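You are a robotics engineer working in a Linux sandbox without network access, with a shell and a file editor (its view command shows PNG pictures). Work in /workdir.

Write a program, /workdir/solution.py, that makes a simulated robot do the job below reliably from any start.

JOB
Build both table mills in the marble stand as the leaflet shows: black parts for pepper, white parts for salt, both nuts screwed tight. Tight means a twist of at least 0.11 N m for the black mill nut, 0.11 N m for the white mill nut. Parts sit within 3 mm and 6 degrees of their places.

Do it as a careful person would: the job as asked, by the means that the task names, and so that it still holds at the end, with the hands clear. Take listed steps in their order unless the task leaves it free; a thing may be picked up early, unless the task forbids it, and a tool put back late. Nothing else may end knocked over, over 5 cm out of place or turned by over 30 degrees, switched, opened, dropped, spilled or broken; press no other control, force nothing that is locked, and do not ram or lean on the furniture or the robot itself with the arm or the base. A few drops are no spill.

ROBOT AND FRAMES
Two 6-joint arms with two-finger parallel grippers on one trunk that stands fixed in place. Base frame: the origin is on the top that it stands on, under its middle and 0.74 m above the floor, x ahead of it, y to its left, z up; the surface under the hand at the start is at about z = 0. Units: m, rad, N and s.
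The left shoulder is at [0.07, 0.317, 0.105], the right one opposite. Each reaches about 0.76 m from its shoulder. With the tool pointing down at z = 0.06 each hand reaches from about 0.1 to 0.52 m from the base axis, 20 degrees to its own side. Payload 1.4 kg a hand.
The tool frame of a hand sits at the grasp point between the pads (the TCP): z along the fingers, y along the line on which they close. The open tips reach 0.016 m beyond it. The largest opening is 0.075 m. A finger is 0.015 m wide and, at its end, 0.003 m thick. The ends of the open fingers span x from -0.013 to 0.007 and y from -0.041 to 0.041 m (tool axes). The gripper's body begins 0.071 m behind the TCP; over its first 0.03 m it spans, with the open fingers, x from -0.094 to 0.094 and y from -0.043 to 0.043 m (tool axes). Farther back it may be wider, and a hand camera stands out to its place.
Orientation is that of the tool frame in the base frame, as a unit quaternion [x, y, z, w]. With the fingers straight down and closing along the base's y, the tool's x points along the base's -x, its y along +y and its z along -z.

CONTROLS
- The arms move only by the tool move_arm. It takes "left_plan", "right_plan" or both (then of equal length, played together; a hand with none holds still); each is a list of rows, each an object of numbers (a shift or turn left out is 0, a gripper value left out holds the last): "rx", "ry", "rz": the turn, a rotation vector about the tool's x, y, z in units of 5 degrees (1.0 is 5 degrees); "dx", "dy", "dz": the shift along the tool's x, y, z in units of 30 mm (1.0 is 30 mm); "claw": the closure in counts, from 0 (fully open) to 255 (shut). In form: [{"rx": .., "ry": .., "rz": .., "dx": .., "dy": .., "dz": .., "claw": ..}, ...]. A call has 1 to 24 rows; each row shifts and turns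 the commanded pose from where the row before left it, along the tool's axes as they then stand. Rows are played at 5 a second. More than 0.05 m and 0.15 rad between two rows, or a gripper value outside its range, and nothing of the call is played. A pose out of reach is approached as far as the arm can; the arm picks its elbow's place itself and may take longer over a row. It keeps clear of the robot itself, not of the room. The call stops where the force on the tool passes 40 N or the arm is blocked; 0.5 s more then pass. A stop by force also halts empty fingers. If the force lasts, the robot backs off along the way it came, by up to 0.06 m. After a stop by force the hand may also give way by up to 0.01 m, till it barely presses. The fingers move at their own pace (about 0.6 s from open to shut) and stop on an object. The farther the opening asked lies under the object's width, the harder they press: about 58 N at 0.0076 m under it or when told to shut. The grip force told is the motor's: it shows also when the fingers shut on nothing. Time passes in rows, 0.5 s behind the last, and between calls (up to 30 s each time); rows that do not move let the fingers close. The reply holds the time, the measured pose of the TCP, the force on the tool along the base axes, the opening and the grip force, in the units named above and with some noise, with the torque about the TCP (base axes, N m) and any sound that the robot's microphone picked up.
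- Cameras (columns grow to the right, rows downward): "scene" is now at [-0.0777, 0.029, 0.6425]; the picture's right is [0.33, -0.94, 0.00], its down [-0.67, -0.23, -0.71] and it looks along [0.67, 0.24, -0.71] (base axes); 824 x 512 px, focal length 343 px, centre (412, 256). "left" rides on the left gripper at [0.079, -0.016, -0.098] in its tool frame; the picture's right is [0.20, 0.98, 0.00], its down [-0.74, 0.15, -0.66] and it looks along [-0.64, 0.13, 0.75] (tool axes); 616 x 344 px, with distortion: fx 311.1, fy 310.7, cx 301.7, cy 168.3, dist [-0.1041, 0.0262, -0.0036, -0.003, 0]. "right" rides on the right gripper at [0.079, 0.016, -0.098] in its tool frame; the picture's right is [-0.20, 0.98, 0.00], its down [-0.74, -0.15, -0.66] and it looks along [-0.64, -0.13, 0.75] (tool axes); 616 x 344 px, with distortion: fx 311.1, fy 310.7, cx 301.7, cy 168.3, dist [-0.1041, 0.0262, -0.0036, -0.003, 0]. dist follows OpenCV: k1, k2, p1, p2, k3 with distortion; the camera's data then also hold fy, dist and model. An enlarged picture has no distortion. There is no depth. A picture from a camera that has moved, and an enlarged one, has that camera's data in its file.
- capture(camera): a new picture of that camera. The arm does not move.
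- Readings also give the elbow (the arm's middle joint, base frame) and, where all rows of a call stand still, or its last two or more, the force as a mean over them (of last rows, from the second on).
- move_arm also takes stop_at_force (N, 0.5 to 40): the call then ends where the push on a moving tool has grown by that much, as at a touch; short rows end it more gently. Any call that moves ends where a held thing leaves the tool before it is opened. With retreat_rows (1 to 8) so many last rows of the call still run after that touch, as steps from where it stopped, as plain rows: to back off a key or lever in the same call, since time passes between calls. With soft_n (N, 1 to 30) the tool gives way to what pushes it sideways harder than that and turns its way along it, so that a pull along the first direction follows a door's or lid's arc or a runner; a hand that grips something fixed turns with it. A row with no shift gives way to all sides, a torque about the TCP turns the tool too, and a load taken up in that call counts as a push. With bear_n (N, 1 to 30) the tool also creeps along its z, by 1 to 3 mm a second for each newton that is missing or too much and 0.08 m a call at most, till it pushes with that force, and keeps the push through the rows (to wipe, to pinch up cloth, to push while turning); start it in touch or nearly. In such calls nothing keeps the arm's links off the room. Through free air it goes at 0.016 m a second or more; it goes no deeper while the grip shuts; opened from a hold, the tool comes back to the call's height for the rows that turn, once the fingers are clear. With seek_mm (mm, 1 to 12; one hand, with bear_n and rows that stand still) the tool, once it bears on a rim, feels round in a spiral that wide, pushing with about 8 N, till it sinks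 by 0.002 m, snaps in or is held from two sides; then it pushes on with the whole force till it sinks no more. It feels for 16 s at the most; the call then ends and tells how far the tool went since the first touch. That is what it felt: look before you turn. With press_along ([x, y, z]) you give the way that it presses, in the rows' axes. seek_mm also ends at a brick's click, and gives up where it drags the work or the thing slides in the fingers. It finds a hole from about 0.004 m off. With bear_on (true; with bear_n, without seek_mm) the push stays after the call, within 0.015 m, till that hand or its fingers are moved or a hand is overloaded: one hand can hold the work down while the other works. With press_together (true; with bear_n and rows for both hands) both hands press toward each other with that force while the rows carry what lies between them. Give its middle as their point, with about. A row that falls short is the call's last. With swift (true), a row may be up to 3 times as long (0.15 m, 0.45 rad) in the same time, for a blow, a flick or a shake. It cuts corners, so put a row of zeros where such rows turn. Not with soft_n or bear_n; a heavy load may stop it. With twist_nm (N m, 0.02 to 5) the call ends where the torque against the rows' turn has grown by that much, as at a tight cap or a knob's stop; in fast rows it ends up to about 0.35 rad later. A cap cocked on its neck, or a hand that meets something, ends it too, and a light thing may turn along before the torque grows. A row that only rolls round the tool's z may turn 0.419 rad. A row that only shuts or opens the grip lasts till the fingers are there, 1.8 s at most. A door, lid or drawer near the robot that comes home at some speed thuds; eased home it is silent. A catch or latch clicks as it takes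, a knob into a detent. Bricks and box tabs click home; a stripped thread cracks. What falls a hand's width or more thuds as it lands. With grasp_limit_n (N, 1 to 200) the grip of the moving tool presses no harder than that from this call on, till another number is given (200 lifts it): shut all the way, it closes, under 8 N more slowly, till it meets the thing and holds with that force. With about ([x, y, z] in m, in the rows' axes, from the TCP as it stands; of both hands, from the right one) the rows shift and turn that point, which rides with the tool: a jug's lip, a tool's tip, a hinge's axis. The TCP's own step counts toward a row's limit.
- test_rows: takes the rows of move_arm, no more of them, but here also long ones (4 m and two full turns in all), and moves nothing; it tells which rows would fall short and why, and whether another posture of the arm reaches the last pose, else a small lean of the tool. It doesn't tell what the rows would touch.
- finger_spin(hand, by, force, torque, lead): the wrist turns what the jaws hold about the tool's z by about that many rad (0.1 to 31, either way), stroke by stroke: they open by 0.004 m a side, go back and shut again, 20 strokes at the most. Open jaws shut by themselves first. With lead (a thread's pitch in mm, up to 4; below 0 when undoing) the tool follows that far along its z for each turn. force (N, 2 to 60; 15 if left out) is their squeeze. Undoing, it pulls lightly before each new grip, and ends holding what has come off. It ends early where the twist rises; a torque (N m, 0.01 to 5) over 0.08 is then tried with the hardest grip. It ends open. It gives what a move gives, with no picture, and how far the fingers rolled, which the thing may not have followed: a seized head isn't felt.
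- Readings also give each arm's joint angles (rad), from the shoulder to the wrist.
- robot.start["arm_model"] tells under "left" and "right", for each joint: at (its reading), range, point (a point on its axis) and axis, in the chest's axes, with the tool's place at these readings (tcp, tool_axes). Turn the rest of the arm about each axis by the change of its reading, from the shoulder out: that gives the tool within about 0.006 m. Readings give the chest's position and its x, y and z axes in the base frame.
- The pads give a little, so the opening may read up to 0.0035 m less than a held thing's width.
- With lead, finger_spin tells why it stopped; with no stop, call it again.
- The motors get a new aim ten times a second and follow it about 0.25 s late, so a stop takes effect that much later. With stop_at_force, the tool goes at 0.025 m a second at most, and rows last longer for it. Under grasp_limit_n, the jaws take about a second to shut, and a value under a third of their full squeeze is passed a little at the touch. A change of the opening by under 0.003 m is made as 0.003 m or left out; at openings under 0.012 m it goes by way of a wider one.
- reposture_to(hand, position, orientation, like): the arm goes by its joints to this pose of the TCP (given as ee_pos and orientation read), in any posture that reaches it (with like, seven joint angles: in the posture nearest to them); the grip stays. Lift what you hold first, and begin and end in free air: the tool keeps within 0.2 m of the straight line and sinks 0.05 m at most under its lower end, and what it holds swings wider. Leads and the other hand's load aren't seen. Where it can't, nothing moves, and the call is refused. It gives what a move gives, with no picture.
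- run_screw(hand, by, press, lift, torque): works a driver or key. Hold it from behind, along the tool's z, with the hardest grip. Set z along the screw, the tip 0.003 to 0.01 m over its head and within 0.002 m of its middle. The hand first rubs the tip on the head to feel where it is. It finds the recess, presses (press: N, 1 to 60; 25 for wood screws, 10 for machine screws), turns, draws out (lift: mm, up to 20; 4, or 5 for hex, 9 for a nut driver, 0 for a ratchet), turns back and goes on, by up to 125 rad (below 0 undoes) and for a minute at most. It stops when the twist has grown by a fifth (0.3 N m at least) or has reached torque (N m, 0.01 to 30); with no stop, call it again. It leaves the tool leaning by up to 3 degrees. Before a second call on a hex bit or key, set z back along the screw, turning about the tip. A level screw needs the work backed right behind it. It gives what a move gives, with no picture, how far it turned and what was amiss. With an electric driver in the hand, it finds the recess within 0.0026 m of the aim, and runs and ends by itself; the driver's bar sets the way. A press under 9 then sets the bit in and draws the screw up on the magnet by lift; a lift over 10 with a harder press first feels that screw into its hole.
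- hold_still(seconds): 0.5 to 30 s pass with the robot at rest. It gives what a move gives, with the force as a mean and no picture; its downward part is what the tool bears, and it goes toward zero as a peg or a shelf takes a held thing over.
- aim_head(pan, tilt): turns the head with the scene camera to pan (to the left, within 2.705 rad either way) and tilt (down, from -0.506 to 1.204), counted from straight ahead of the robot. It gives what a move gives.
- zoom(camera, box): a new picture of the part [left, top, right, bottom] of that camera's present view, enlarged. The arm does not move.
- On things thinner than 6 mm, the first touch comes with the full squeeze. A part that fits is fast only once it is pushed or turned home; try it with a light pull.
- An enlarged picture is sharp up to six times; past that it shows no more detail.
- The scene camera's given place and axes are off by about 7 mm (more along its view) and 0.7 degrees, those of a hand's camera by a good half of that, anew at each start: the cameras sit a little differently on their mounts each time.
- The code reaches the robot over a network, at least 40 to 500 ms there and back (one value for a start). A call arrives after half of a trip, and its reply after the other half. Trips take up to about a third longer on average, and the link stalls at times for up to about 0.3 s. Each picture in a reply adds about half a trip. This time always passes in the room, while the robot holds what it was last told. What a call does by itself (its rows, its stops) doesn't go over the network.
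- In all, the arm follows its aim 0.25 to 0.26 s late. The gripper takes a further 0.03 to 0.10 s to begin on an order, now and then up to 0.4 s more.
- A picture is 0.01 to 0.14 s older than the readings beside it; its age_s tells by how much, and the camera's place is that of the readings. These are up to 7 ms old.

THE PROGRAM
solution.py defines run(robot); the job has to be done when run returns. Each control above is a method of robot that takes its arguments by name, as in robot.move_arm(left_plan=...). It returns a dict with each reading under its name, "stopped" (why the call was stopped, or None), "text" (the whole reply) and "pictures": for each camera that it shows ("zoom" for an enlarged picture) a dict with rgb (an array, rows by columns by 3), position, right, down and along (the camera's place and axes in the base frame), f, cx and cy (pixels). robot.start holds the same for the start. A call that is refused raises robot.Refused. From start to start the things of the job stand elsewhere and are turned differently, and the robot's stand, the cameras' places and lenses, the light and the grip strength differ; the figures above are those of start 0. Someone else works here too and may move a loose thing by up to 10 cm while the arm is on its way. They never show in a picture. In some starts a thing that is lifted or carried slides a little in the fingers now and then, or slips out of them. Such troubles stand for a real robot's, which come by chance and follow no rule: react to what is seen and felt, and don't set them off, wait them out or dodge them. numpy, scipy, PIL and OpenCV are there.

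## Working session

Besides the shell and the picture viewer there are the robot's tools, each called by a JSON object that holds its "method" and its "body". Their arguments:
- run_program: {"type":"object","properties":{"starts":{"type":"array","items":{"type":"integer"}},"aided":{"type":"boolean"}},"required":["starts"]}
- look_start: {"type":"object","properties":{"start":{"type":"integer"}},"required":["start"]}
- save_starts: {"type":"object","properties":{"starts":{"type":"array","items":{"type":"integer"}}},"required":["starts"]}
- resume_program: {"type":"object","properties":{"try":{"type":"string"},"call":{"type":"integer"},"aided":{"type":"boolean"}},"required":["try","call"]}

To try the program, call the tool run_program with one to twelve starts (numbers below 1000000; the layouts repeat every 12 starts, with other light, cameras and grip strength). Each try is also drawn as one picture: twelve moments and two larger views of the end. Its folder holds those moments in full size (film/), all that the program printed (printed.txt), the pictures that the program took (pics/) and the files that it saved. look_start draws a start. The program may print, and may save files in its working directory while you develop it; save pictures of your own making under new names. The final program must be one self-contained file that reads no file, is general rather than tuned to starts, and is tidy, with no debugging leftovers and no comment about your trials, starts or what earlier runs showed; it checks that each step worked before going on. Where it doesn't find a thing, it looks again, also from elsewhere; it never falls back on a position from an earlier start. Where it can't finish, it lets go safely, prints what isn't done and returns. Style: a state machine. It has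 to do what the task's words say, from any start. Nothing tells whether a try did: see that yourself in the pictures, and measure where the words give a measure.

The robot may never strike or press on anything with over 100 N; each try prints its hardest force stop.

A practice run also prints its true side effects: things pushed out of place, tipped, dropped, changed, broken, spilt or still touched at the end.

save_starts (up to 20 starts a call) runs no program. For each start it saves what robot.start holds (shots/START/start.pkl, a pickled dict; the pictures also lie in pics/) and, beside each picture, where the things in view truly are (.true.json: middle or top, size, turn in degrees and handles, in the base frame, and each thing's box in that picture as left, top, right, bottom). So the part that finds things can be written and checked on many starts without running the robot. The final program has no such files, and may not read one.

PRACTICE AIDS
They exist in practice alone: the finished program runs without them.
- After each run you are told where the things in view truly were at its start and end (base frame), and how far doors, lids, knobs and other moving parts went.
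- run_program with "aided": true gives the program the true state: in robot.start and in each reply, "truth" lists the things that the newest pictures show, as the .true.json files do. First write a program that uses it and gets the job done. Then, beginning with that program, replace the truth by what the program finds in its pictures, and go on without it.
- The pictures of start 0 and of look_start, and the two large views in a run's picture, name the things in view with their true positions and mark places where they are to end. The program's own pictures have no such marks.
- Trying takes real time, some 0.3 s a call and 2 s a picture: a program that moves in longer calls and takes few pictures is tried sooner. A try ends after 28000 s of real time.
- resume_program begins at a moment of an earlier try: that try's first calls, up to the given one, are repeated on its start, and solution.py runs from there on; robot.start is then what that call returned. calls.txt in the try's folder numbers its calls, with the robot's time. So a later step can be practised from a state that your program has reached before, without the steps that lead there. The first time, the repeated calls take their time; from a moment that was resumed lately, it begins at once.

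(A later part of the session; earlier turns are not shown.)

```bash
cd /workdir; cat dev/p3_arm.py dev/p4_world.py
```

```text
# ---------------------------------------------------------------------------------- the robot

TIPS = vec(-0.002, 0.0, 0.016)      # the point between the fingertips, in the tool's frame
WIDEST = 0.075


def pointing(yaw, lean):
    """Tool axes that point down and lean by `lean` toward the bearing `yaw`; takes arrays too."""
    yaw, lean = np.broadcast_arrays(yaw, lean)
    turns = Rotation.from_euler("yz", np.c_[-lean.ravel(), yaw.ravel()]).as_matrix()
    return (turns * vec(-1, 1, -1)).reshape(yaw.shape + (3, 3))


def tips_at(point, R):
    return Pose(point - R @ TIPS, R)


class Chain:
    """An arm's kinematics, for arrays of postures: azimuth, shoulder, elbow, pitch, yaw and roll."""

    UPPER, FORE, FORE_BEND, WRIST = 0.264, 0.2522, 0.2402, 0.074
    TOOL = vec(0.044, 0.0, 0.1663)
    LOW = vec(-2.5, -1.536, 0.25, -1.536, -1.536, -2.06)
    HIGH = vec(2.5, 2.06, 3.054, 1.536, 1.536, 2.06)

    def __init__(self, side):
        self.side, self.base = side, vec(0.06, 0.3 * side, 0.0)

    def links(self, q):
        """The tool's place and axes, the joints' places and the direction of the yaw joint."""
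        q = np.moveaxis(np.asarray(q), -1, 0)[..., None]
        ahead = np.cos(q[0]) * vec(1, 0, 0) + np.sin(q[0]) * vec(0, 1, 0)

        def tilted(angle):
            return ahead * np.sin(angle) + UP * np.cos(angle)

        shoulder = self.base + 0.02 * ahead + 0.105 * UP
        elbow = shoulder + self.UPPER * tilted(q[1])
        knuckle = elbow + self.FORE * tilted(q[1] + q[2] - self.FORE_BEND)
        link, pin = tilted(q[1] + q[2] + q[3]), tilted(q[1] + q[2] + q[3] - np.pi / 2)
        wrist = knuckle + self.WRIST * link
        z = link * np.cos(q[4]) + np.cross(UP, ahead) * np.sin(q[4])
        x = -pin * np.cos(q[5]) - np.cross(z, pin) * np.sin(q[5])
        R = np.stack([x, np.cross(z, x), z], axis=-1)
        return wrist + R @ self.TOOL, R, (shoulder, elbow, knuckle, wrist), pin

    def solve(self, p, R):
        """The postures for these tool poses, and how far (rad) each lies inside the arm's limits."""
        wrist = p - R @ self.TOOL - self.base
        azimuth, out = bearing(wrist), norm(wrist[..., :2])
        ahead = unit(wrist * vec(1, 1, 0))
        x, z = R[..., 0], R[..., 2]
        tilt = np.arctan2(np.sum(z * ahead, axis=-1), z[..., 2]) % (2 * np.pi)
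        yaw = np.arcsin(np.clip(np.sum(z * np.cross(UP, ahead), axis=-1), -1, 1))
        pin = UP * np.sin(tilt)[..., None] - ahead * np.cos(tilt)[..., None]
        roll = np.arctan2(-np.sum(x * np.cross(z, pin), axis=-1), -np.sum(x * pin, axis=-1))
        u, v = out - 0.02 - self.WRIST * np.sin(tilt), wrist[..., 2] - 0.105 - self.WRIST * np.cos(tilt)
        bend = np.arccos(np.clip((u * u + v * v - self.UPPER ** 2 - self.FORE ** 2) / (2 * self.UPPER * self.FORE), -1, 1))
        shoulder = np.arctan2(u, v) - np.arctan2(self.FORE * np.sin(bend), self.UPPER + self.FORE * np.cos(bend))
        elbow = bend + self.FORE_BEND
        q = np.stack([azimuth, shoulder, elbow, tilt - shoulder - elbow, yaw, roll], axis=-1)
        return q, np.minimum(np.minimum(q - self.LOW, self.HIGH - q).min(axis=-1), 4 * (out - 0.05))

    def hand_balls(self, opening):
        """Balls (x, y, z, radius) in the tool's frame that fill the hand; the first 16 are the fingers' ends."""
        finger = [(0, 2, 12, 5), (2, 4, 1, 7), (-12, 3, 0, 8), (0, 7, -15, 10), (-18, 6, -15, 10), (-33, 4, -17, 8),
                  (-4, 13, -35, 15), (-28, 11, -35, 14), (-52, 8, -38, 12), (-4, 15, -55, 17), (-30, 14, -55, 17),
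                  (-56, 10, -55, 16), (-81, 6, -57, 14)]
        balls = [(x, side * (opening / MM / 2 + y), z, r) for x, y, z, r in finger for side in (-1, 1)]
        balls += [(x, y, -72, 18) for x in (-80, -55, -30, -4) for y in (-30, 0, 30)]
        balls += [(-44, 0, z, 31) for z in (-100, -130, -160)]
        balls += [(28, 0, -90, 15), (55, -8 * self.side, -95, 15), (86, -18 * self.side, -106, 22)]
        return np.array(balls) * MM

    def balls(self, q, carried):
        """Centres and radii of balls that fill the arm: those `carried` in the tool's frame, then the links'."""
        p, R, (shoulder, elbow, knuckle, wrist), pin = self.links(q)
        links = [(wrist + 0.04 * pin, 0.037), (wrist + 0.072 * pin, 0.037), (knuckle, 0.048), (elbow, 0.055)]
        links += [(elbow + (knuckle - elbow) * t, 0.048) for t in (0.25, 0.5, 0.75)]
        links += [(shoulder + (elbow - shoulder) * t, 0.042) for t in (0.25, 0.5, 0.75)]
        centres = np.concatenate([p[..., None, :] + carried[:, :3] @ np.swapaxes(R, -1, -2),
                                  np.stack([centre for centre, _ in links], axis=-2)], axis=-2)
        return centres, np.r_[carried[:, 3], [radius for _, radius in links]]


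class Link:
    """The calls to the robot, and its latest readings."""

    def __init__(self, robot):
        self.robot, self.readings = robot, dict(robot.start)

    def call(self, control, **arguments):
        try:
            reply = getattr(self.robot, control)(**arguments)
        except self.robot.Refused as refusal:
            raise Trouble(f"{control} was refused: {refusal}") from None
        self.readings.update(reply)
        return reply


class Camera:
    """Takes enlarged pictures of chosen spots."""

    def __init__(self, link, name):
        self.link, self.name = link, name
        self.whole = View(link.readings["pictures"][name])

    def enlarge(self, pixel, times):
        half = self.whole.size / (2 * np.clip(times, 1.0, 6.0))
        middle = np.clip(pixel, half, self.whole.size - half)
        box = [float(v) for v in (*(middle - half), *(middle + half))]
        return View(self.link.call("zoom", camera=self.name, box=box)["pictures"]["zoom"])

    def nominal(self, points):
        return points

    def look(self, points, border):
        """A picture that holds these points and `border` (m) around them."""
        points = self.nominal(np.atleast_2d(points))
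        pixels = self.whole.project(points)
        pad = border * self.whole.f / max(self.whole.depth(points).min(), 0.03)
        low, high = pixels.min(axis=0) - pad, pixels.max(axis=0) + pad
        return self.enlarge((low + high) / 2, (self.whole.size / (high - low)).min())


class HeadCamera(Camera):
    def aim(self, pan, tilt):
        self.link.call("aim_head", pan=float(pan), tilt=float(tilt))
        self.whole = View(self.link.call("capture", camera=self.name)["pictures"][self.name])


class HandCamera(Camera):
    """Its pictures are placed by the arm's readings and by `shift`, its measured offset on the mount."""

    def __init__(self, arm):
        super().__init__(arm.link, arm.name)
        self.arm, self.first_pose, self.shift = arm, arm.pose, np.zeros(3)
        self.place = arm.pose.local(self.whole.eye)
        self.sight = unit(self.whole.axes[2] - 0.2 * self.whole.axes[1]) @ arm.pose.R

    def nominal(self, points):
        return self.first_pose.point(self.arm.pose.local(points) - self.shift)

    def enlarge(self, pixel, times):
        view = super().enlarge(pixel, times)
        view.eye = view.eye + self.arm.pose.R @ self.shift
        return view


class Arm:
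    """Moves one arm through poses that are given as the readings give them."""

    STEP, TURN = 0.035, 0.13

    def __init__(self, link, name, side):
        self.link, self.name, self.chain = link, name, Chain(side)
        self.camera = HandCamera(self)
        self.load = None        # the Thing in the fingers
        self.grip = None        # its pose in the tool's frame

    def reading(self, what):
        return np.array(self.link.readings[f"{self.name}_{what}"], float)

    @property
    def pose(self):
        return Pose(self.reading("ee_pos"), Rotation.from_quat(self.reading("orientation")).as_matrix())

    @property
    def opening(self):
        return float(self.reading("gripper_width"))

    @property
    def posture(self):
        return self.chain.solve(self.pose.p, self.pose.R)[0]

    @staticmethod
    def rows(poses):
        rows = []
        for a, b in zip(poses, poses[1:]):
            step = np.r_[a.local(b.p) / 0.03, rotvec_of(a.R.T @ b.R) / np.radians(5)]
            rows.append(dict(zip(("dx", "dy", "dz", "rx", "ry", "rz"), map(float, step))))
        return rows

    @staticmethod
    def claw_row(opening):
        return {"claw": float(np.clip(255 * (1 - opening / WIDEST), 0, 255))}

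    def play(self, rows, **options):
        """Plays rows. Tells whether a stop that was asked for ended them; any other stop is a Trouble."""
        for first in range(0, len(rows), 24):
            stopped = self.link.call("move_arm", **{f"{self.name}_plan": rows[first:first + 24]}, **options)["stopped"]
            if stopped and "asked" not in stopped:
                raise Trouble(f"the {self.name} arm {stopped.split(';')[0]}")
            if stopped:
                return True
        return False

    def line(self, start, goal, step, turn):
        swing = rotvec_of(goal.R @ start.R.T)
        count = int(max(norm(goal.p - start.p) / step, norm(swing) / turn)) + 1
        return [Pose(start.p + (goal.p - start.p) * t, rot(swing * t) @ start.R) for t in np.linspace(0, 1, count + 1)]

    def slide(self, goal, step=0.015, **options):
        """Moves in a straight line; tells whether a touch stopped it."""
        return self.play(self.rows(self.line(self.pose, goal, step, 0.1)), **options)

    def settle(self, goal, tolerance=1.0 * MM):
        """Moves in a straight line, and again for what the soft joints left over."""
        for _ in range(3):
            self.slide(goal)
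            if norm(self.pose.p - goal.p) < tolerance:
                break
        if norm(self.pose.p - goal.p) > 0.008:
            raise Trouble(f"the {self.name} arm fell short of its goal")

    def sweep(self, postures):
        """Moves evenly from posture to posture, slowly at the ends."""
        poses = [Pose(*self.chain.links(postures[0])[:2])]
        for a, b in zip(postures, postures[1:]):
            p, R = self.chain.links(np.linspace(a, b, 200))[:2]
            turns = Rotation.from_matrix(R[1:] @ np.swapaxes(R[:-1], 1, 2)).magnitude()
            effort = np.r_[0, np.cumsum(np.maximum(norm(np.diff(p, axis=0)) / self.STEP, turns / self.TURN))]
            marks = np.linspace(0, effort[-1], int(effort[-1]) + 2)
            marks = np.sort(np.r_[marks[1:], 0.3 * marks[1], marks[-1] - 0.3 * marks[1]])
            for t in np.interp(marks, effort, np.linspace(0, 1, 200)):
                poses.append(Pose(*self.chain.links(a + (b - a) * t)[:2]))
        self.play(self.rows(poses))

    def open(self, opening):
        self.play([self.claw_row(opening)])

    def close(self, force):
        self.play([self.claw_row(0.0)], grasp_limit_n=force)

# ---------------------------------------------------------------------------------- the world

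ORIGIN = Pose(np.zeros(3))
COLOURS = ("black", "white")
STEPS = ("jar", "spring", "ring", "cone", "crown", "nut")       # the leaflet's order
STEEL = ("spring", "crown")                                     # these fit either mill


class Thing:
    """A part of a mill; its pose has its origin in the middle of the part's underside."""

    def __init__(self, kind, colour, pose, score=1.0):
        self.kind, self.colour, self.pose, self.score = kind, "steel" if kind in STEEL else colour, pose, score
        self.shape = SHAPES[kind]

    def __str__(self):
        return f"{self.colour} {self.kind}"

    @property
    def middle(self):
        return self.pose.on_axis(self.shape.height / 2)

    @property
    def upright(self):
        return self.pose.axis[2] > 0.9


class Mill:
    """One mill as far as it is built."""

    def __init__(self, colour):
        self.colour, self.well, self.parts, self.tight = colour, None, [], False
        self.shape = None
        self.seen_by = {}       # by camera name: how far from its well that camera last saw it

    def __str__(self):
        return "pepper mill" if self.colour == "black" else "salt mill"

    def needs(self):
        return STEPS[len(self.parts)] if len(self.parts) < len(STEPS) else None

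    def with_part(self, kind, lift=0.0):
        return self.shape.topped(SHAPES[kind], SEATS[kind] + lift) if self.parts else SHAPES[kind]

    def add(self, kind):
        self.shape = self.with_part(kind)
        self.parts.append(kind)


class World:
    """What is known of the table, as (shape, pose) pairs and Things."""

    BODY = [(Block.slab(72, 200, 12), Pose((0.06, y, 0))) for y in (-0.3, 0.3)] + [
        (Turned([[(0, 0), (r, 0), (r, h), (0, h)]], [], []), Pose((x, y, 0)))
        for x, y, r, h in ((0.06, -0.3, 52, 150), (0.06, 0.3, 52, 150), (0.01, 0, 54, 30), (0.0, 0, 36, 620))]

    def __init__(self):
        self.room, self.clutter, self.loose = [], [], []
        self.stand = self.board = self.top_view = None
        self.mills = [Mill(colour) for colour in COLOURS]

    def furniture(self):
        solids = self.BODY + self.room
        if self.stand:
            solids.append((STAND, self.stand))
        return solids + [(mill.shape, Pose(mill.well)) for mill in self.mills if mill.parts]

    def solids(self, without=()):
        solids = self.furniture() + self.clutter + [(thing.shape, thing.pose) for thing in self.loose if thing not in without]
        if self.board:
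            solids += [(BOARD, self.board)] + [(PEG, self.board * Pose(peg)) for peg in PEGS]
        return solids

    def wanted(self):
        """The (kind, colour) of each part that is not built in yet."""
        return [(kind, "steel" if kind in STEEL else mill.colour) for mill in self.mills for kind in STEPS[len(mill.parts):]]

    def missing(self):
        missing = self.wanted()
        for thing in self.loose:
            if (thing.kind, thing.colour) in missing:
                missing.remove((thing.kind, thing.colour))
        return missing


def clearance(solids, centres, radii, most=0.04):
    """The least gap between any of the balls and any solid, up to `most`; balls lie along the last axis."""
    points = centres.reshape(-1, 3)
    radii = np.broadcast_to(radii, centres.shape[:-1]).ravel()
    gaps = np.full(len(points), most)
    for shape, pose in solids:
        corners = pose.point(shape.corners)
        low, high = corners.min(axis=0) - most, corners.max(axis=0) + most
        near = np.arange(len(points))
        for k in (2, 1, 0):
            near = near[(points[near, k] + radii[near] > low[k]) & (points[near, k] - radii[near] < high[k])]
        if len(near):
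            gaps[near] = np.minimum(gaps[near], shape.gap(pose, points[near]) - radii[near])
    return gaps.reshape(centres.shape[:-1]).min(axis=-1)
```

```bash
cd /workdir; cat dev/p5_survey.py; cat dev/t8.py dev/emu.py dev/rec.py dev/vt.py; cat solution.py
```

```text
# ---------------------------------------------------------------------------------- the survey

class TopView(View):
    """A camera's whole view, laid flat on the table in cells of 1 mm, and what in it is not wood."""

    FAR, LEFT, ROWS, COLUMNS = 0.85, 0.85, 950, 1560

    def __init__(self, camera, tiles):
        size = camera.whole.size
        views = [camera.enlarge((vec(i, j) + 0.5) * size / tiles, tiles) for i in range(tiles) for j in range(tiles)]
        eye = views[0].eye
        super().__init__(dict(rgb=np.zeros((self.ROWS, self.COLUMNS, 3)), position=eye, f=eye[2] / MM,
                              right=(0, -1, 0), down=(-1, 0, 0), along=-UP,
                              cx=(self.LEFT - eye[1]) / MM, cy=(self.FAR - eye[0]) / MM))
        self.x, self.y = self.FAR - (np.arange(self.ROWS) + 0.5) * MM, self.LEFT - (np.arange(self.COLUMNS) + 0.5) * MM
        self.seen = np.zeros((self.ROWS, self.COLUMNS), bool)
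        cells = np.stack(np.broadcast_arrays(self.x[:, None], self.y, 0.0), axis=-1).astype(np.float32)
        for view in views:
            pixels = view.project(cells).astype(np.float32)
            inside = view.holds(pixels, -1.5)
            self.rgb[inside] = cv2.remap(view.rgb, pixels, None, cv2.INTER_LINEAR, borderMode=cv2.BORDER_REPLICATE)[inside]
            self.seen |= inside
        self.tell_from_wood()

    def tell_from_wood(self):
        smooth = cv2.GaussianBlur(self.rgb, (0, 0), 0.9) + 1.0
        few = smooth[::4, ::4][self.seen[::4, ::4] & (self.x[::4, None] < 0.6) & (np.abs(self.y[::4]) < 0.6)]
        warmth = few[:, 0] / few[:, 2]
        warm = few[(warmth > np.percentile(warmth, 55)) & (norm(few) > np.median(norm(few)))]
        self.wood = unit(np.median(unit(warm), axis=0)).astype(np.float32)
        light = smooth @ self.wood
        tint = norm(smooth - light[..., None] * self.wood) / np.maximum(light, 0.3 * np.median(norm(warm)))
        woody = ((tint < 0.04) & self.seen & (light > 0.3 * np.median(norm(warm))))[::4, ::4].astype(np.float32) + 1e-4
        around = cv2.GaussianBlur(light[::4, ::4] * woody, (0, 0), 6) / cv2.GaussianBlur(woody, (0, 0), 6)
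        self.light = light / cv2.resize(around, light.shape[::-1])
        self.green = smooth[..., 1] / smooth[..., 0] / (self.wood[1] / self.wood[0])
        self.foreign = self.seen * np.maximum(np.clip((tint - 0.035) / 0.07, 0, 1), np.clip((0.58 - self.light) / 0.2, 0, 1))

    def shadow(self, solids, grow=0):
        """The cells that these solids cover."""
        mask = np.zeros(self.seen.shape, np.uint8)
        for shape, pose in solids:
            pieces = len(shape.drums) if isinstance(shape, Turned) else 1
            for corners in np.split(pose.point(shape.corners), pieces):
                corners[:, 2] = np.minimum(corners[:, 2], self.eye[2] - 0.03)
                cv2.fillConvexPoly(mask, cv2.convexHull(np.round(self.project(corners)).astype(np.int32)), 1)
        return cv2.dilate(mask, disc(grow)) > 0

    def blobs(self, image, sigma):
        """How much each cell is the middle of a bright round spot of about this size."""
        shrink = max(1, int(sigma / 3))
        small = cv2.GaussianBlur(image.astype(np.float32), (0, 0), sigma)[::shrink, ::shrink]
        xx, yy, xy = (cv2.Sobel(small, cv2.CV_32F, *order) / 4 for order in ((2, 0), (0, 2), (1, 1)))
        roundness = -(xx + yy) / 2 - np.hypot((xx - yy) / 2, xy)
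        spread = np.float32([[1 / shrink, 0, 0], [0, 1 / shrink, 0]])
        return cv2.warpAffine(roundness, spread, image.shape[::-1], flags=cv2.INTER_LINEAR | cv2.WARP_INVERSE_MAP) * (sigma / shrink) ** 2

    def patches(self, mask, least):
        """The outlines, as points on the table, of the mask's patches of at least this many cells."""
        outlines = cv2.findContours(mask.astype(np.uint8), cv2.RETR_EXTERNAL, cv2.CHAIN_APPROX_NONE)[0]
        return [self.on_plane(outline[:, 0].astype(float)) for outline in outlines if cv2.contourArea(outline) >= least]


def disc(radius):
    return cv2.getStructuringElement(cv2.MORPH_ELLIPSE, (2 * radius + 1,) * 2)


def opened(mask, kernel):
    return cv2.morphologyEx(mask.astype(np.uint8), cv2.MORPH_OPEN, kernel) > 0


def prism(outline, height):
    return Block([(x / MM, y / MM, z) for x, y, *_ in outline for z in (0, height / MM)]), ORIGIN


def find_room(top):
    """The wall on the left, the wall ahead and the leaflets that lean before it."""
    x = np.arange(0.15, 0.6, 0.004)
    ys, slopes = np.arange(0.38, 0.84, MM), np.linspace(-0.04, 0.04, 9)
    lines = np.stack(np.broadcast_arrays(x, ys[:, None, None] + slopes[:, None] * (x - 0.35), 0.0), axis=-1)
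    light = np.log(cv2.GaussianBlur(top.rgb.sum(axis=2), (0, 0), 1.5) + 10)
    inner, outer = (top.project(lines + (0, side * 0.004, 0)) for side in (-1, 1))
    step = np.median((top.sample(light, inner) - top.sample(light, outer)) * top.sample(np.float32(top.seen), outer), axis=-1).max(axis=1)
    left = ys[np.argmax(step)] if step.max() > 0.1 else top.LEFT
    between = (top.y < left - 0.05) & (top.y > -0.4)
    walled = (top.foreign[:, between] > 0.4).mean(axis=1) > 0.9
    ahead = top.x[walled & (top.x > 0.4)].min(initial=top.FAR)
    room = [prism([(x, y) for x in (-0.4, 1.2) for y in (left, 1.4)], 1.0),
            prism([(x, y) for x in (ahead - 0.02, 1.4) for y in (-1.4, 1.4)], 1.0)]
    paper = (top.foreign > 0.4) & (top.x[:, None] < ahead) & (top.x[:, None] > 0.3) & (top.y < left)
    paper = opened(cv2.morphologyEx(paper.astype(np.uint8), cv2.MORPH_CLOSE, disc(2)), np.ones((140, 75), np.uint8))
    for outline in top.patches(paper, 0):
        if outline[:, 0].max() > ahead - 0.01:
            room.append(leaflet_on(outline))
    return room


def leaflet_on(outline):
    """A leaning leaflet whose foot is the longest straight stretch on the near side of this outline."""
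    near = outline[outline[:, 0] < outline[:, 0].max() - 0.1]
    feet = [(np.round((near[:, 0] - slope * near[:, 1]) / 0.004), slope) for slope in np.linspace(-0.15, 0.15, 31)]
    rank, slope = max(feet, key=lambda foot: np.unique(foot[0], return_counts=True)[1].max())
    values, counts = np.unique(rank, return_counts=True)
    foot = values[np.argmax(counts)] * 0.004
    ys = near[np.abs(near[:, 0] - slope * near[:, 1] - foot) < 0.012, 1]
    ends = (ys.min() - (0.3 if ys.min() < -0.5 else 0.0), ys.max())
    corners = [(foot + slope * y + back, y, z) for y in ends for back, z in ((0, 0), (0.15, 0.265), (0.2, 0.265), (0.2, 0))]
    return Block(np.array(corners) / MM), ORIGIN


def find_stand(top, world):
    """Finds the marble stand, and which of its wells has the white label."""
    marble = opened((top.green > 1.2) & (top.light > 0.35) & ~top.shadow(world.BODY + world.room), disc(4))
    guesses = [world.stand] if world.stand else []
    for outline in top.patches(cv2.morphologyEx(marble.astype(np.uint8), cv2.MORPH_CLOSE, disc(8)), 6000):
        middle, sides, angle = cv2.minAreaRect(np.float32(outline[:, :2]))
        middle = top.on_plane(top.project(at_height(middle, 0)), 0.8 * STAND.height)
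        guesses += [Pose(at_height(middle, 0), rot(UP * np.radians(angle + 90 * (sides[0] < sides[1]) + turn))) for turn in (0, 180)]
    fits = []
    for guess in guesses:
        mills = [(mill.shape, Pose(guess.point(world.stand.local(mill.well)))) for mill in world.mills if mill.parts]
        fits.append(Fit(top, STAND, guess, 0.008, tilt=(0.003, 0.003, 0.06), depth=0.001, screens=mills).run(2))
    best = max(fits, key=lambda fit: fit.score, default=None)
    if best is None or best.score < 0.45:
        raise Trouble("the marble stand is not in sight")
    stand = Pose(at_height(best.pose.p, 0), rot(UP * bearing(best.pose.R[:, 0])))
    if world.stand and any(mill.parts for mill in world.mills):
        wells = [world.stand.local(mill.well) for mill in world.mills]
    else:
        letters = np.mgrid[-0.025:0.025:40j, -0.008:0.008:12j, 0:0:1j].reshape(3, -1).T
        shine = [np.mean(top.sample(top.light, top.project(stand.point(label + letters))) ** 3) for label in LABELS]
        wells = [WELLS[i] for i in np.argsort(shine)]
    world.stand = stand
    for mill, well in zip(world.mills, wells):
        mill.well = stand.point(well)


def find_board(top, camera, hidden):
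    """The pose of the wooden parts board, known by its row of pegs; None if there is none."""
    spots = np.clip(top.blobs(np.clip(1 - top.light, 0, 0.5), 2.5), 0, 0.08) * ~hidden
    spots = cv2.dilate(spots, disc(2))[::2, ::2]
    rows = []
    for angle in np.arange(0, np.pi, 0.035):
        shifts = [top.project(level(angle) * peg[0] + UP * 0.014) - top.project(UP * 0.014) for peg in PEGS]
        total = sum(np.roll(spots, np.round(-shift[::-1] / 2).astype(int), axis=(0, 1)) for shift in shifts)
        rows.append((total.max(), angle, np.unravel_index(total.argmax(), total.shape)))
    for _, angle, (row, column) in sorted(rows, reverse=True)[:3]:
        guess = Pose(at_height(top.on_plane(vec(column, row) * 2, 0.014), 0), rot(UP * angle))
        view = camera.look(guess.point(BOARD.corners), 0.02)
        fit = Fit(view, BOARD, guess, 0.004, tilt=(0.003, 0.003, 0.04), depth=0.001).run()
        if fit.score > 0.5:
            return fit.pose
    return None


def stances(kind, odd):
    """The axes that a part may have on the table, each with the height of the part's middle."""
    shape = SHAPES[kind]
    if not odd:
        return [(UP, shape.height / 2)]
    either_way = kind in ("spring", "ring")
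    lying = [(level(angle), shape.radius) for angle in np.arange(0, np.pi * (2 - either_way), np.pi / 6)]
    return lying + ([] if either_way or kind == "jar" else [(-UP, shape.height / 2)])


class Spot:
    """A place in a top view where something may be."""

    KINDS = {4: ("spring",), 9: ("ring", "cone", "nut", "spring"), 19: ("jar", "crown", "ring")}

    def __init__(self, top, cell, size, strength, floor=0.0):
        self.top, self.cell, self.size, self.strength, self.floor, self.view = top, cell, size, strength, floor, None

    def guesses(self, kind, odd):
        shape = SHAPES[kind]
        marks = {"jar": (0.092, 0.045), "crown": (0.05, 0.025)}.get(kind, (0.6 * shape.height,))
        for (axis, height), mark in itertools.product(stances(kind, odd), marks):
            point = self.top.on_plane(self.cell, self.floor + height + axis[2] * (mark - shape.height / 2))
            yield Pose.along(point - axis * mark, axis)

    def identify(self, camera, kinds, odd, solids, slack):
        """The part that fits best here, or None. `odd` tries parts that lie or stand on their heads."""
        kinds = [kind for kind in self.KINDS[self.size] if kind in kinds]
        if not kinds:
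            return None
        if self.view is None:
            reach = {4: 0.025, 9: 0.04, 19: 0.1}[self.size]
            self.view = camera.look(self.top.on_plane(self.cell, 0.5 * reach), reach)
        found = []
        for kind in kinds:
            for guess in self.guesses(kind, odd):
                tilt = np.where(np.abs(guess.axis[2]) > 0.9, slack, vec(0.1, 0.1, 0.25))
                fit = Fit(self.view, SHAPES[kind], guess, 0.001 * self.size * 0.6 + 0.002, tilt, depth=0.004 + 0.2 * slack,
                          screens=solids).run(1 if odd else 2)
                found.append(self.judge(kind, fit))
        best = max(found, key=lambda thing: thing.score)
        self.found = found
        return best if best.score > (0.62 if odd else 0.52) else None

    def judge(self, kind, fit):
        """Weighs a fit by its edges and by whether the part's body differs from the wood."""
        shape = SHAPES[kind]
        r, z0, z1 = {"jar": (19, 90, 102), "crown": (22, 48, 50)}.get(kind, (0.75 * shape.radius / MM, 3, shape.height / MM - 1))
        body = np.array([p for z in np.linspace(z0, z1, 5) for share in (0.6, 1) for p in circle(0, 0, z, r * share)[::4]])
        cells = self.top.project(fit.pose.point(body * MM))
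        fill = min(1.0, self.top.sample(np.float32(self.top.foreign), cells).mean() / (0.25 if kind in STEEL else 0.55))
        colour = "black" if np.median(self.top.sample(self.top.light, cells)) < 0.62 else "white"
        return Thing(kind, colour, fit.pose, fit.score * fill * min(1.0, fit.share / 0.7))


def find_spots(top, free):
    """Round patches that are not wood, within the `free` cells; large and clear ones first."""
    spots = []
    for size, least in ((19, 0.13), (9, 0.13), (4, 0.05)):
        roundness = top.blobs(top.foreign * free, size)
        peaks = (roundness == cv2.dilate(roundness, np.ones((3 * size,) * 2))) & (roundness > least)
        spots += [Spot(top, vec(column, row), size, roundness[row, column]) for row, column in zip(*np.nonzero(peaks))]
    return sorted(spots, key=lambda spot: -spot.strength - 0.004 * spot.size)
from emu import *
import sys
ims=[]
for s in map(int,sys.argv[1:]):
    t0=time.time(); r=Rob(s); L=Link(r); h=HeadCamera(L,'scene'); w=World(); top=TopView(h,3); t1=time.time()
    w.room=find_room(top); find_stand(top,w); t2=time.time()
    hid=top.shadow(w.furniture(),3)
    b=find_board(top,h,hid); t3=time.time()
    S=find_spots(top,~hid)
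    print(s,'wall %.3f %.3f'%(w.room[0][0].corners[0,1],w.room[1][0].corners[0,0]),'stand',w.stand.p[:2],np.degrees(bearing(w.stand.R[:,0])).round(),'pepper',w.mills[0].well[:2],'board',b and b.p,len(S),np.diff([t0,t1,t2,t3,time.time()]))
    im=np.clip(top.rgb[:,:,::-1]*1.2,0,255).astype(np.uint8); im[hid]//=2
    if b: im[top.shadow([(BOARD,b)]),0]=255
    for sp in S: cv2.circle(im,tuple(sp.cell.astype(int)),int(sp.size*1.5),(0,255,0),2)
    ims.append(im[100:900,60:1500])
mont(ims,2,'/tmp/a.png',w=1000)
from vt import *
import functools
@functools.lru_cache(2)
def mosaic(s):
    R=[rec(f'013_start{s}',n) for n in range(18,54)]
    M=np.vstack([np.hstack([R[j*6+i]['pic']['rgb'] for i in range(6)]) for j in range(6)])
    return M,rec(f'013_start{s}',8)['pic'],[rec(f'013_start{s}',n) for n in range(9,18)]
def truth(s):
    T={}
    for n in range(8,18):
        for o in rec(f'013_start{s}',n)['truth']: T[o['name'],tuple(o['centre'])]=o
    import lay
    for o in lay.layout(s%12): T[o['name'],tuple(o['centre'])]=o
    return list(T.values())
class Rob:
    class Refused(Exception): pass
    def __init__(o,s):
        o.s=s; o.M,o.P,o.T=mosaic(s); o.n=0
        o.start=dict(pickle.load(open(f'/workdir/shots/{s%12}/start.pkl','rb'))); o.start.update(rec(f'013_start{s}',8)['state']); o.start['pictures']=dict(o.start['pictures'],scene=o.P)
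        for h,n in(('left',3),('right',7)):
            r=rec(f'013_start{s}',n); o.start['pictures'][h]=dict(o.start['pictures'][h],**{k:r['pic'][k] for k in('position','right','down','along')})
    def aim_head(o,**k): return {}
    def capture(o,camera): return {'pictures':{camera:o.P}}
    def zoom(o,camera,box):
        o.n+=1
        for t in o.T:
            if np.abs(np.array(t['box'])-box).max()<1: return {'pictures':{'zoom':t['pic']}}
        l,t,r,b=np.round(np.array(box)*6).astype(int); k=824*6/(r-l)
        P=dict(o.P,rgb=cv2.resize(o.M[t:b,l:r],(824,512),interpolation=cv2.INTER_AREA),f=o.P['f']*k,cx=(o.P['cx']-l/6)*k,cy=(o.P['cy']-t/6)*k)
        return {'pictures':{'zoom':P}}
if __name__=='__main__':
    for n in (9,10,18,19,25): r=rec('013_start12',n); print(r['box'],{k:v for k,v in r['pic'].items() if k in('f','cx','cy')})
    print({k:v for k,v in rec('013_start12',8)['pic'].items() if k in('f','cx','cy')})
    ims=[]
    for s in (12,15,18,19,20,21):
        h=HeadCamera(Link(Rob(s)),'scene')
        for nm in('spring','ring','cone','nut'):
            L=[o for o in truth(s) if nm in o['name'].split()[-1]][:3 if nm=='nut' else 2]
            for o in (L+L)[:3 if nm=='nut' else 2]:
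                v=h.look(o['centre'],.01); u=np.clip(v.project(o['centre']).astype(int),70,v.size.astype(int)-70)
                ims.append(cv2.resize((255*(v.rgb[u[1]-70:u[1]+70,u[0]-70:u[0]+70,::-1]/255)**.75).astype(np.uint8),None,fx=1.5,fy=1.5,interpolation=cv2.INTER_CUBIC))
    mont(ims,9,'/tmp/a.png')
"""dev recorder: dumps each picture with truth, logs calls."""
import pickle, numpy as np, mill, time
np.set_printoptions(precision=4,suppress=True,linewidth=170)
N=[0]; TAG=['']; TRUTH={}; LAST=[None]; SAVE=[True]
_call=mill.Link.call
def call(self,control,**a):
    r=_call(self,control,**a)
    if control in('zoom','capture'):
        P=r['pictures']['zoom' if control=='zoom' else a['camera']]
        LAST[0]=r.get('truth')
        if SAVE[0]:
            pickle.dump(dict(cam=a['camera'],box=a.get('box'),tag=TAG[0],pic=P,truth=r.get('truth'),
              state={k:v for k,v in self.readings.items() if k not in('pictures','truth','text','arm_model')}),open(f'rec{N[0]:03d}.pkl','wb'))
        N[0]+=1
    elif 'reach' in r.get('text','') or 'meet' in r.get('text',''):
        print('   !',[l for l in r['text'].split('\n') if 'reach' in l or 'meet' in l])
    return r
mill.Link.call=call
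from mill import *
import pickle,glob,time
from mont import mont
np.set_printoptions(precision=2,suppress=True,linewidth=160)
def rec(run,n): return pickle.load(open(glob.glob(f'/workdir/runs/{run}*/rec{n:03d}.pkl')[0],'rb'))
def draw(view,fits,gamma=1.5,txt='',up=1,crop=None):
    im=(255*(view.rgb[:,:,::-1]/255.)**(1/gamma)).astype(np.uint8).copy()
    if up!=1: im=cv2.resize(im,None,fx=up,fy=up,interpolation=cv2.INTER_CUBIC)
    for k,f in enumerate(fits):
        for u in (view.project(f.edges(f.pose)[0])+.5)*up-.5:
            x,y=int(round(u[0])),int(round(u[1]))
            if 0<=x<im.shape[1]-1 and 0<=y<im.shape[0]-1: im[y:y+2,x:x+2]=[(0,255,0),(255,0,255),(0,255,255)][k%3]
    if crop:
        c=(view.project(fits[0].pose.on_axis(fits[0].pivot_height))*up).astype(int)
        im=np.pad(im,((crop,crop),(crop,crop),(0,0))); c=np.clip(c,0,[im.shape[1]-2*crop,im.shape[0]-2*crop])
        im=im[c[1]:c[1]+2*crop,c[0]:c[0]+2*crop].copy()
    cv2.putText(im,txt,(4,14),0,.45,(255,255,0)); return im
def resid(f):
    P,T,w,n=f.edges(f.pose); px,nr=f.in_picture(P,T); off=np.linspace(-5,5,41)
    loc=f.pose.local(P); out=np.sign(np.sum(nr*(f.view.project(f.pose.point(loc*[1.02,1.02,1]))-px),1))
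    worth,s=f.view.edge_profiles(px,nr*out[:,None],off,1.1); ok=f.view.holds(px)
    return {int(k):(round(off[np.argmax(np.sqrt(s[ok&(n==k)]).mean(0))]/f.scale*1000,2),round(float(f.lines.get(k,0)),2)) for k in np.unique(n[ok])}
def tool(r,h='left'): return Pose(r['state'][h+'_ee_pos'],Rotation.from_quat(r['state'][h+'_orientation']).as_matrix())
import sys; sys.path.insert(0,'/workdir/dev')
from mill import *
import rec
def run(robot):
    link=Link(robot); arms=[Arm(link,'left',1),Arm(link,'right',-1)]; head=HeadCamera(link,'scene')
    for a in arms:
        rec.TAG[0]='fingers start'; a.camera.look(a.pose.point(vec(0,0,-.005)),.045)
        t=a.pose.point(TIPS); yaw=a.posture[0]
        a.slide(tips_at(t+UP*.03,pointing(yaw,.15)))
        a.slide(tips_at(at_height(t,.22)-.02*level(yaw),pointing(yaw,.55)))
        rec.TAG[0]='fingers up'; a.camera.look(a.pose.point(vec(0,0,-.005)),.045)
        a.open(.03); a.camera.look(a.pose.point(vec(0,0,-.005)),.03); a.open(.075)
        a.sweep([a.posture,vec(0,-.5,1.1,.97,0,0)])
        print(a.name,a.posture,link.readings[a.name+'_joint angles'])
        rec.TAG[0]='fingers park'; a.camera.look(a.pose.point(vec(0,0,-.005)),.045)
    rec.TAG[0]='whole'; head.aim(.15,1.0)
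    W,H=head.whole.size
    for k in (3,6):
        rec.TAG[0]=f'tile{k}'
        for j in range(k):
            for i in range(k):
                head.enlarge(vec((i+.5)*W/k,(j+.5)*H/k),k)
    rec.TAG[0]='around'
    for pan,tilt in((1.3,.2),(2.6,.2),(-2.6,.2),(0,-.2)): head.aim(pan,tilt)
```

```bash
cd /workdir; cat dev/lay.py dev/mont.py dev/build.sh; python dev/lay.py | head -100; ls runs
```

```text
import json,glob,numpy as np
def layout(n):
    T={}
    for f in glob.glob(f'/workdir/shots/{n}/pics/*.true.json'):
        for o in json.load(open(f))['things']: T[o['name'],tuple(o['centre'])]=o
    return list(T.values())
if __name__=='__main__':
    ab={'marble mill stand':'ST','peppercorn jar':'Jb','rock salt jar':'Jw','mill spring':'sp','black grinding ring':'Rb','white grinding ring':'Rw','black grinding cone':'Cb','white grinding cone':'Cw','steel mill crown':'cr','black mill nut':'Nb','white mill nut':'Nw','mill parts board':'BD','leaflet':'LF','bar rest':'bar','black thumb nut':'tn'}
    for n in range(12):
        L=sorted(layout(n),key=lambda o:ab.get(o['name'],'zz'))
        print(n,' '.join(f"{ab[o['name']]}({o['centre'][0]:.2f},{o['centre'][1]:.2f}{','+str(int(o['yaw'])) if ab[o['name']] in ('ST','BD','LF') else ''}{' z%.3f'%o['foot_top_z'][0] if abs(o['foot_top_z'][0])>.002 else ''}{' T%d'%o['tilt'] if o['tilt']>3 else ''})" for o in L if o['name'] in ab), {o['name'] for o in L if o['name'] not in ab}-{'red crossbar','funnel bridge'})
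import sys,glob,cv2,numpy as np
def mont(ims,cols,out,w=None):
    if w: ims=[cv2.resize(i,(w,int(i.shape[0]*w/i.shape[1])),interpolation=cv2.INTER_AREA) for i in ims]
    H=max(i.shape[0] for i in ims); W=max(i.shape[1] for i in ims); rows=(len(ims)+cols-1)//cols
    M=np.zeros((H*rows,W*cols,3),np.uint8)
    for k,i in enumerate(ims): M[(k//cols)*H:(k//cols)*H+i.shape[0],(k%cols)*W:(k%cols)*W+i.shape[1]]=i
    cv2.imwrite(out,M)
if __name__=='__main__':
    mont([cv2.imread(f) for f in sys.argv[4:]],int(sys.argv[2]),sys.argv[1],int(sys.argv[3]) or None)
#!/bin/sh
cd /workdir/dev && cat p[0-9]_*.py > mill.py
0 Cb(0.28,0.47) Cw(0.42,0.44) Jb(0.52,-0.12) Jw(0.34,0.07) Nb(0.47,0.51) Nw(0.48,0.21) Rb(0.35,0.47) Rw(0.57,0.47) ST(0.37,0.29,-86) bar(0.40,-0.26) cr(0.45,0.10) cr(0.47,0.01) sp(0.14,0.46) tn(0.47,-0.43) set()
1 Cb(0.23,0.19) Cw(0.29,0.24) Jb(0.24,0.07) Jw(0.15,0.18) Nb(0.33,0.58) Nw(0.45,0.17) Rb(0.22,0.58) Rw(0.41,0.47) ST(0.31,0.38,-88) bar(0.35,-0.20) cr(0.33,0.04) cr(0.33,0.14) sp(0.38,0.20) sp(0.14,0.48) tn(0.41,-0.38) set()
2 Cb(0.13,0.49) Cw(0.39,0.08) Jb(0.41,0.32) Jw(0.14,-0.03) Nw(0.41,0.23) Rb(0.28,0.62) Rw(0.35,0.58) ST(0.30,0.42,-92) bar(0.35,-0.20) cr(0.31,0.05) cr(0.34,0.24) sp(0.36,0.16) sp(0.56,0.51) tn(0.41,-0.38) set()
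3 Cb(0.41,0.44) Jb(0.40,0.02) Jw(0.21,0.10) Nw(0.40,-0.08) Rb(0.42,0.11) Rw(0.14,0.43) ST(0.37,0.30,-89) bar(0.40,-0.26) cr(0.56,-0.09) cr(0.32,0.09) sp(0.45,0.37) sp(0.29,0.37) tn(0.47,-0.43) {'red press base'}
4 BD(0.24,0.23,-90) Cb(0.43,0.35) Jb(0.15,0.01) Jw(0.46,-0.21) Nb(0.31,0.42) Nw(0.49,0.40) Rb(0.47,0.26) Rw(0.16,0.24) ST(0.34,0.27,-91) bar(0.40,-0.35) cr(0.23,-0.20) cr(0.40,0.10) sp(0.33,0.04) sp(0.41,0.41) set()
5 Cb(0.57,0.39) Jb(0.39,0.03) Jw(0.06,0.13) Nb(0.40,0.28) Nw(0.36,-0.04) Rb(0.35,0.53) Rw(0.25,0.50) ST(0.29,0.27,-93) bar(0.35,-0.30) cr(0.15,-0.10) cr(0.15,0.04) sp(0.30,0.08) sp(0.25,0.13) tn(0.41,-0.48) set()
6 BD(0.26,0.18,-91) Cb(0.12,0.01) Cw(0.10,0.14) Jb(0.46,-0.12) Jw(0.28,-0.21) Nb(0.14,0.24) Nw(0.26,-0.01) Rb(0.44,-0.04) Rw(0.52,0.26) ST(0.40,0.28,92) bar(0.40,-0.46) cr(0.49,-0.29) cr(0.33,0.05) sp(0.24,0.10 z0.009) sp(0.48,0.18) set()
7 Cb(0.24,0.37) Cw(0.30,-0.30) Jb(0.37,-0.31) Jw(0.32,-0.20) Nb(0.40,0.19) Nw(0.53,0.31) Rb(0.18,-0.01) Rw(0.44,0.26) ST(0.30,0.17,-86) bar(0.35,-0.46) cr(0.52,-0.35) cr(0.41,0.03) sp(0.15,-0.14) sp(0.43,0.10) set()
8 Cb(0.57,0.35) Cw(0.18,-0.19) Jb(0.46,-0.01) Jw(0.15,-0.01) Nb(0.39,0.08) Nw(0.33,-0.06) Rb(0.22,0.35) Rw(0.28,0.41) ST(0.41,0.26,-122) bar(0.40,-0.41) cr(0.46,-0.12) cr(0.24,-0.29) sp(0.27,0.06 T90) sp(0.18,0.26 z0.009) set()
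9 BD(0.20,0.28,-90) Cw(0.22,0.12) Jb(0.36,0.03) Jw(0.22,0.05) LF(0.58,0.15,-89) Nb(0.29,0.12) Nw(0.12,0.21) ST(0.33,0.27,-87) bar(0.35,-0.30) cr(0.49,-0.12) cr(0.11,-0.09) sp(0.53,0.46) sp(0.39,0.13) tn(0.41,-0.48) set()
10 Cb(0.22,0.52) Cw(0.35,0.52) Jb(0.25,0.04) Jw(0.38,0.13) Nb(0.46,0.02) Nw(0.28,0.13) Rb(0.48,0.35) Rw(0.51,0.48) ST(0.38,0.30,-89) bar(0.40,-0.26) cr(0.48,-0.07) cr(0.37,0.03) sp(0.46,0.28) tn(0.47,-0.43) set()
11 Cb(0.21,0.57) Cw(0.43,0.51) Jb(0.43,0.15) Jw(0.36,0.06) Nb(0.13,0.20) Nw(0.43,0.03) Rb(0.32,0.16) Rw(0.15,0.39) ST(0.38,0.33,-99) bar(0.40,-0.26) cr(0.51,-0.10) cr(0.19,0.13) sp(0.51,0.51) sp(0.37,0.51) set()
002_start0
003_start3
004_start3
005_start0
006_start0
007_start0
008_start0
009_start0
010_start0
011_start0
012_start0
013_start12
013_start13
013_start14
013_start15
013_start16
013_start17
013_start18
013_start19
013_start20
013_start21
013_start22
013_start23
```

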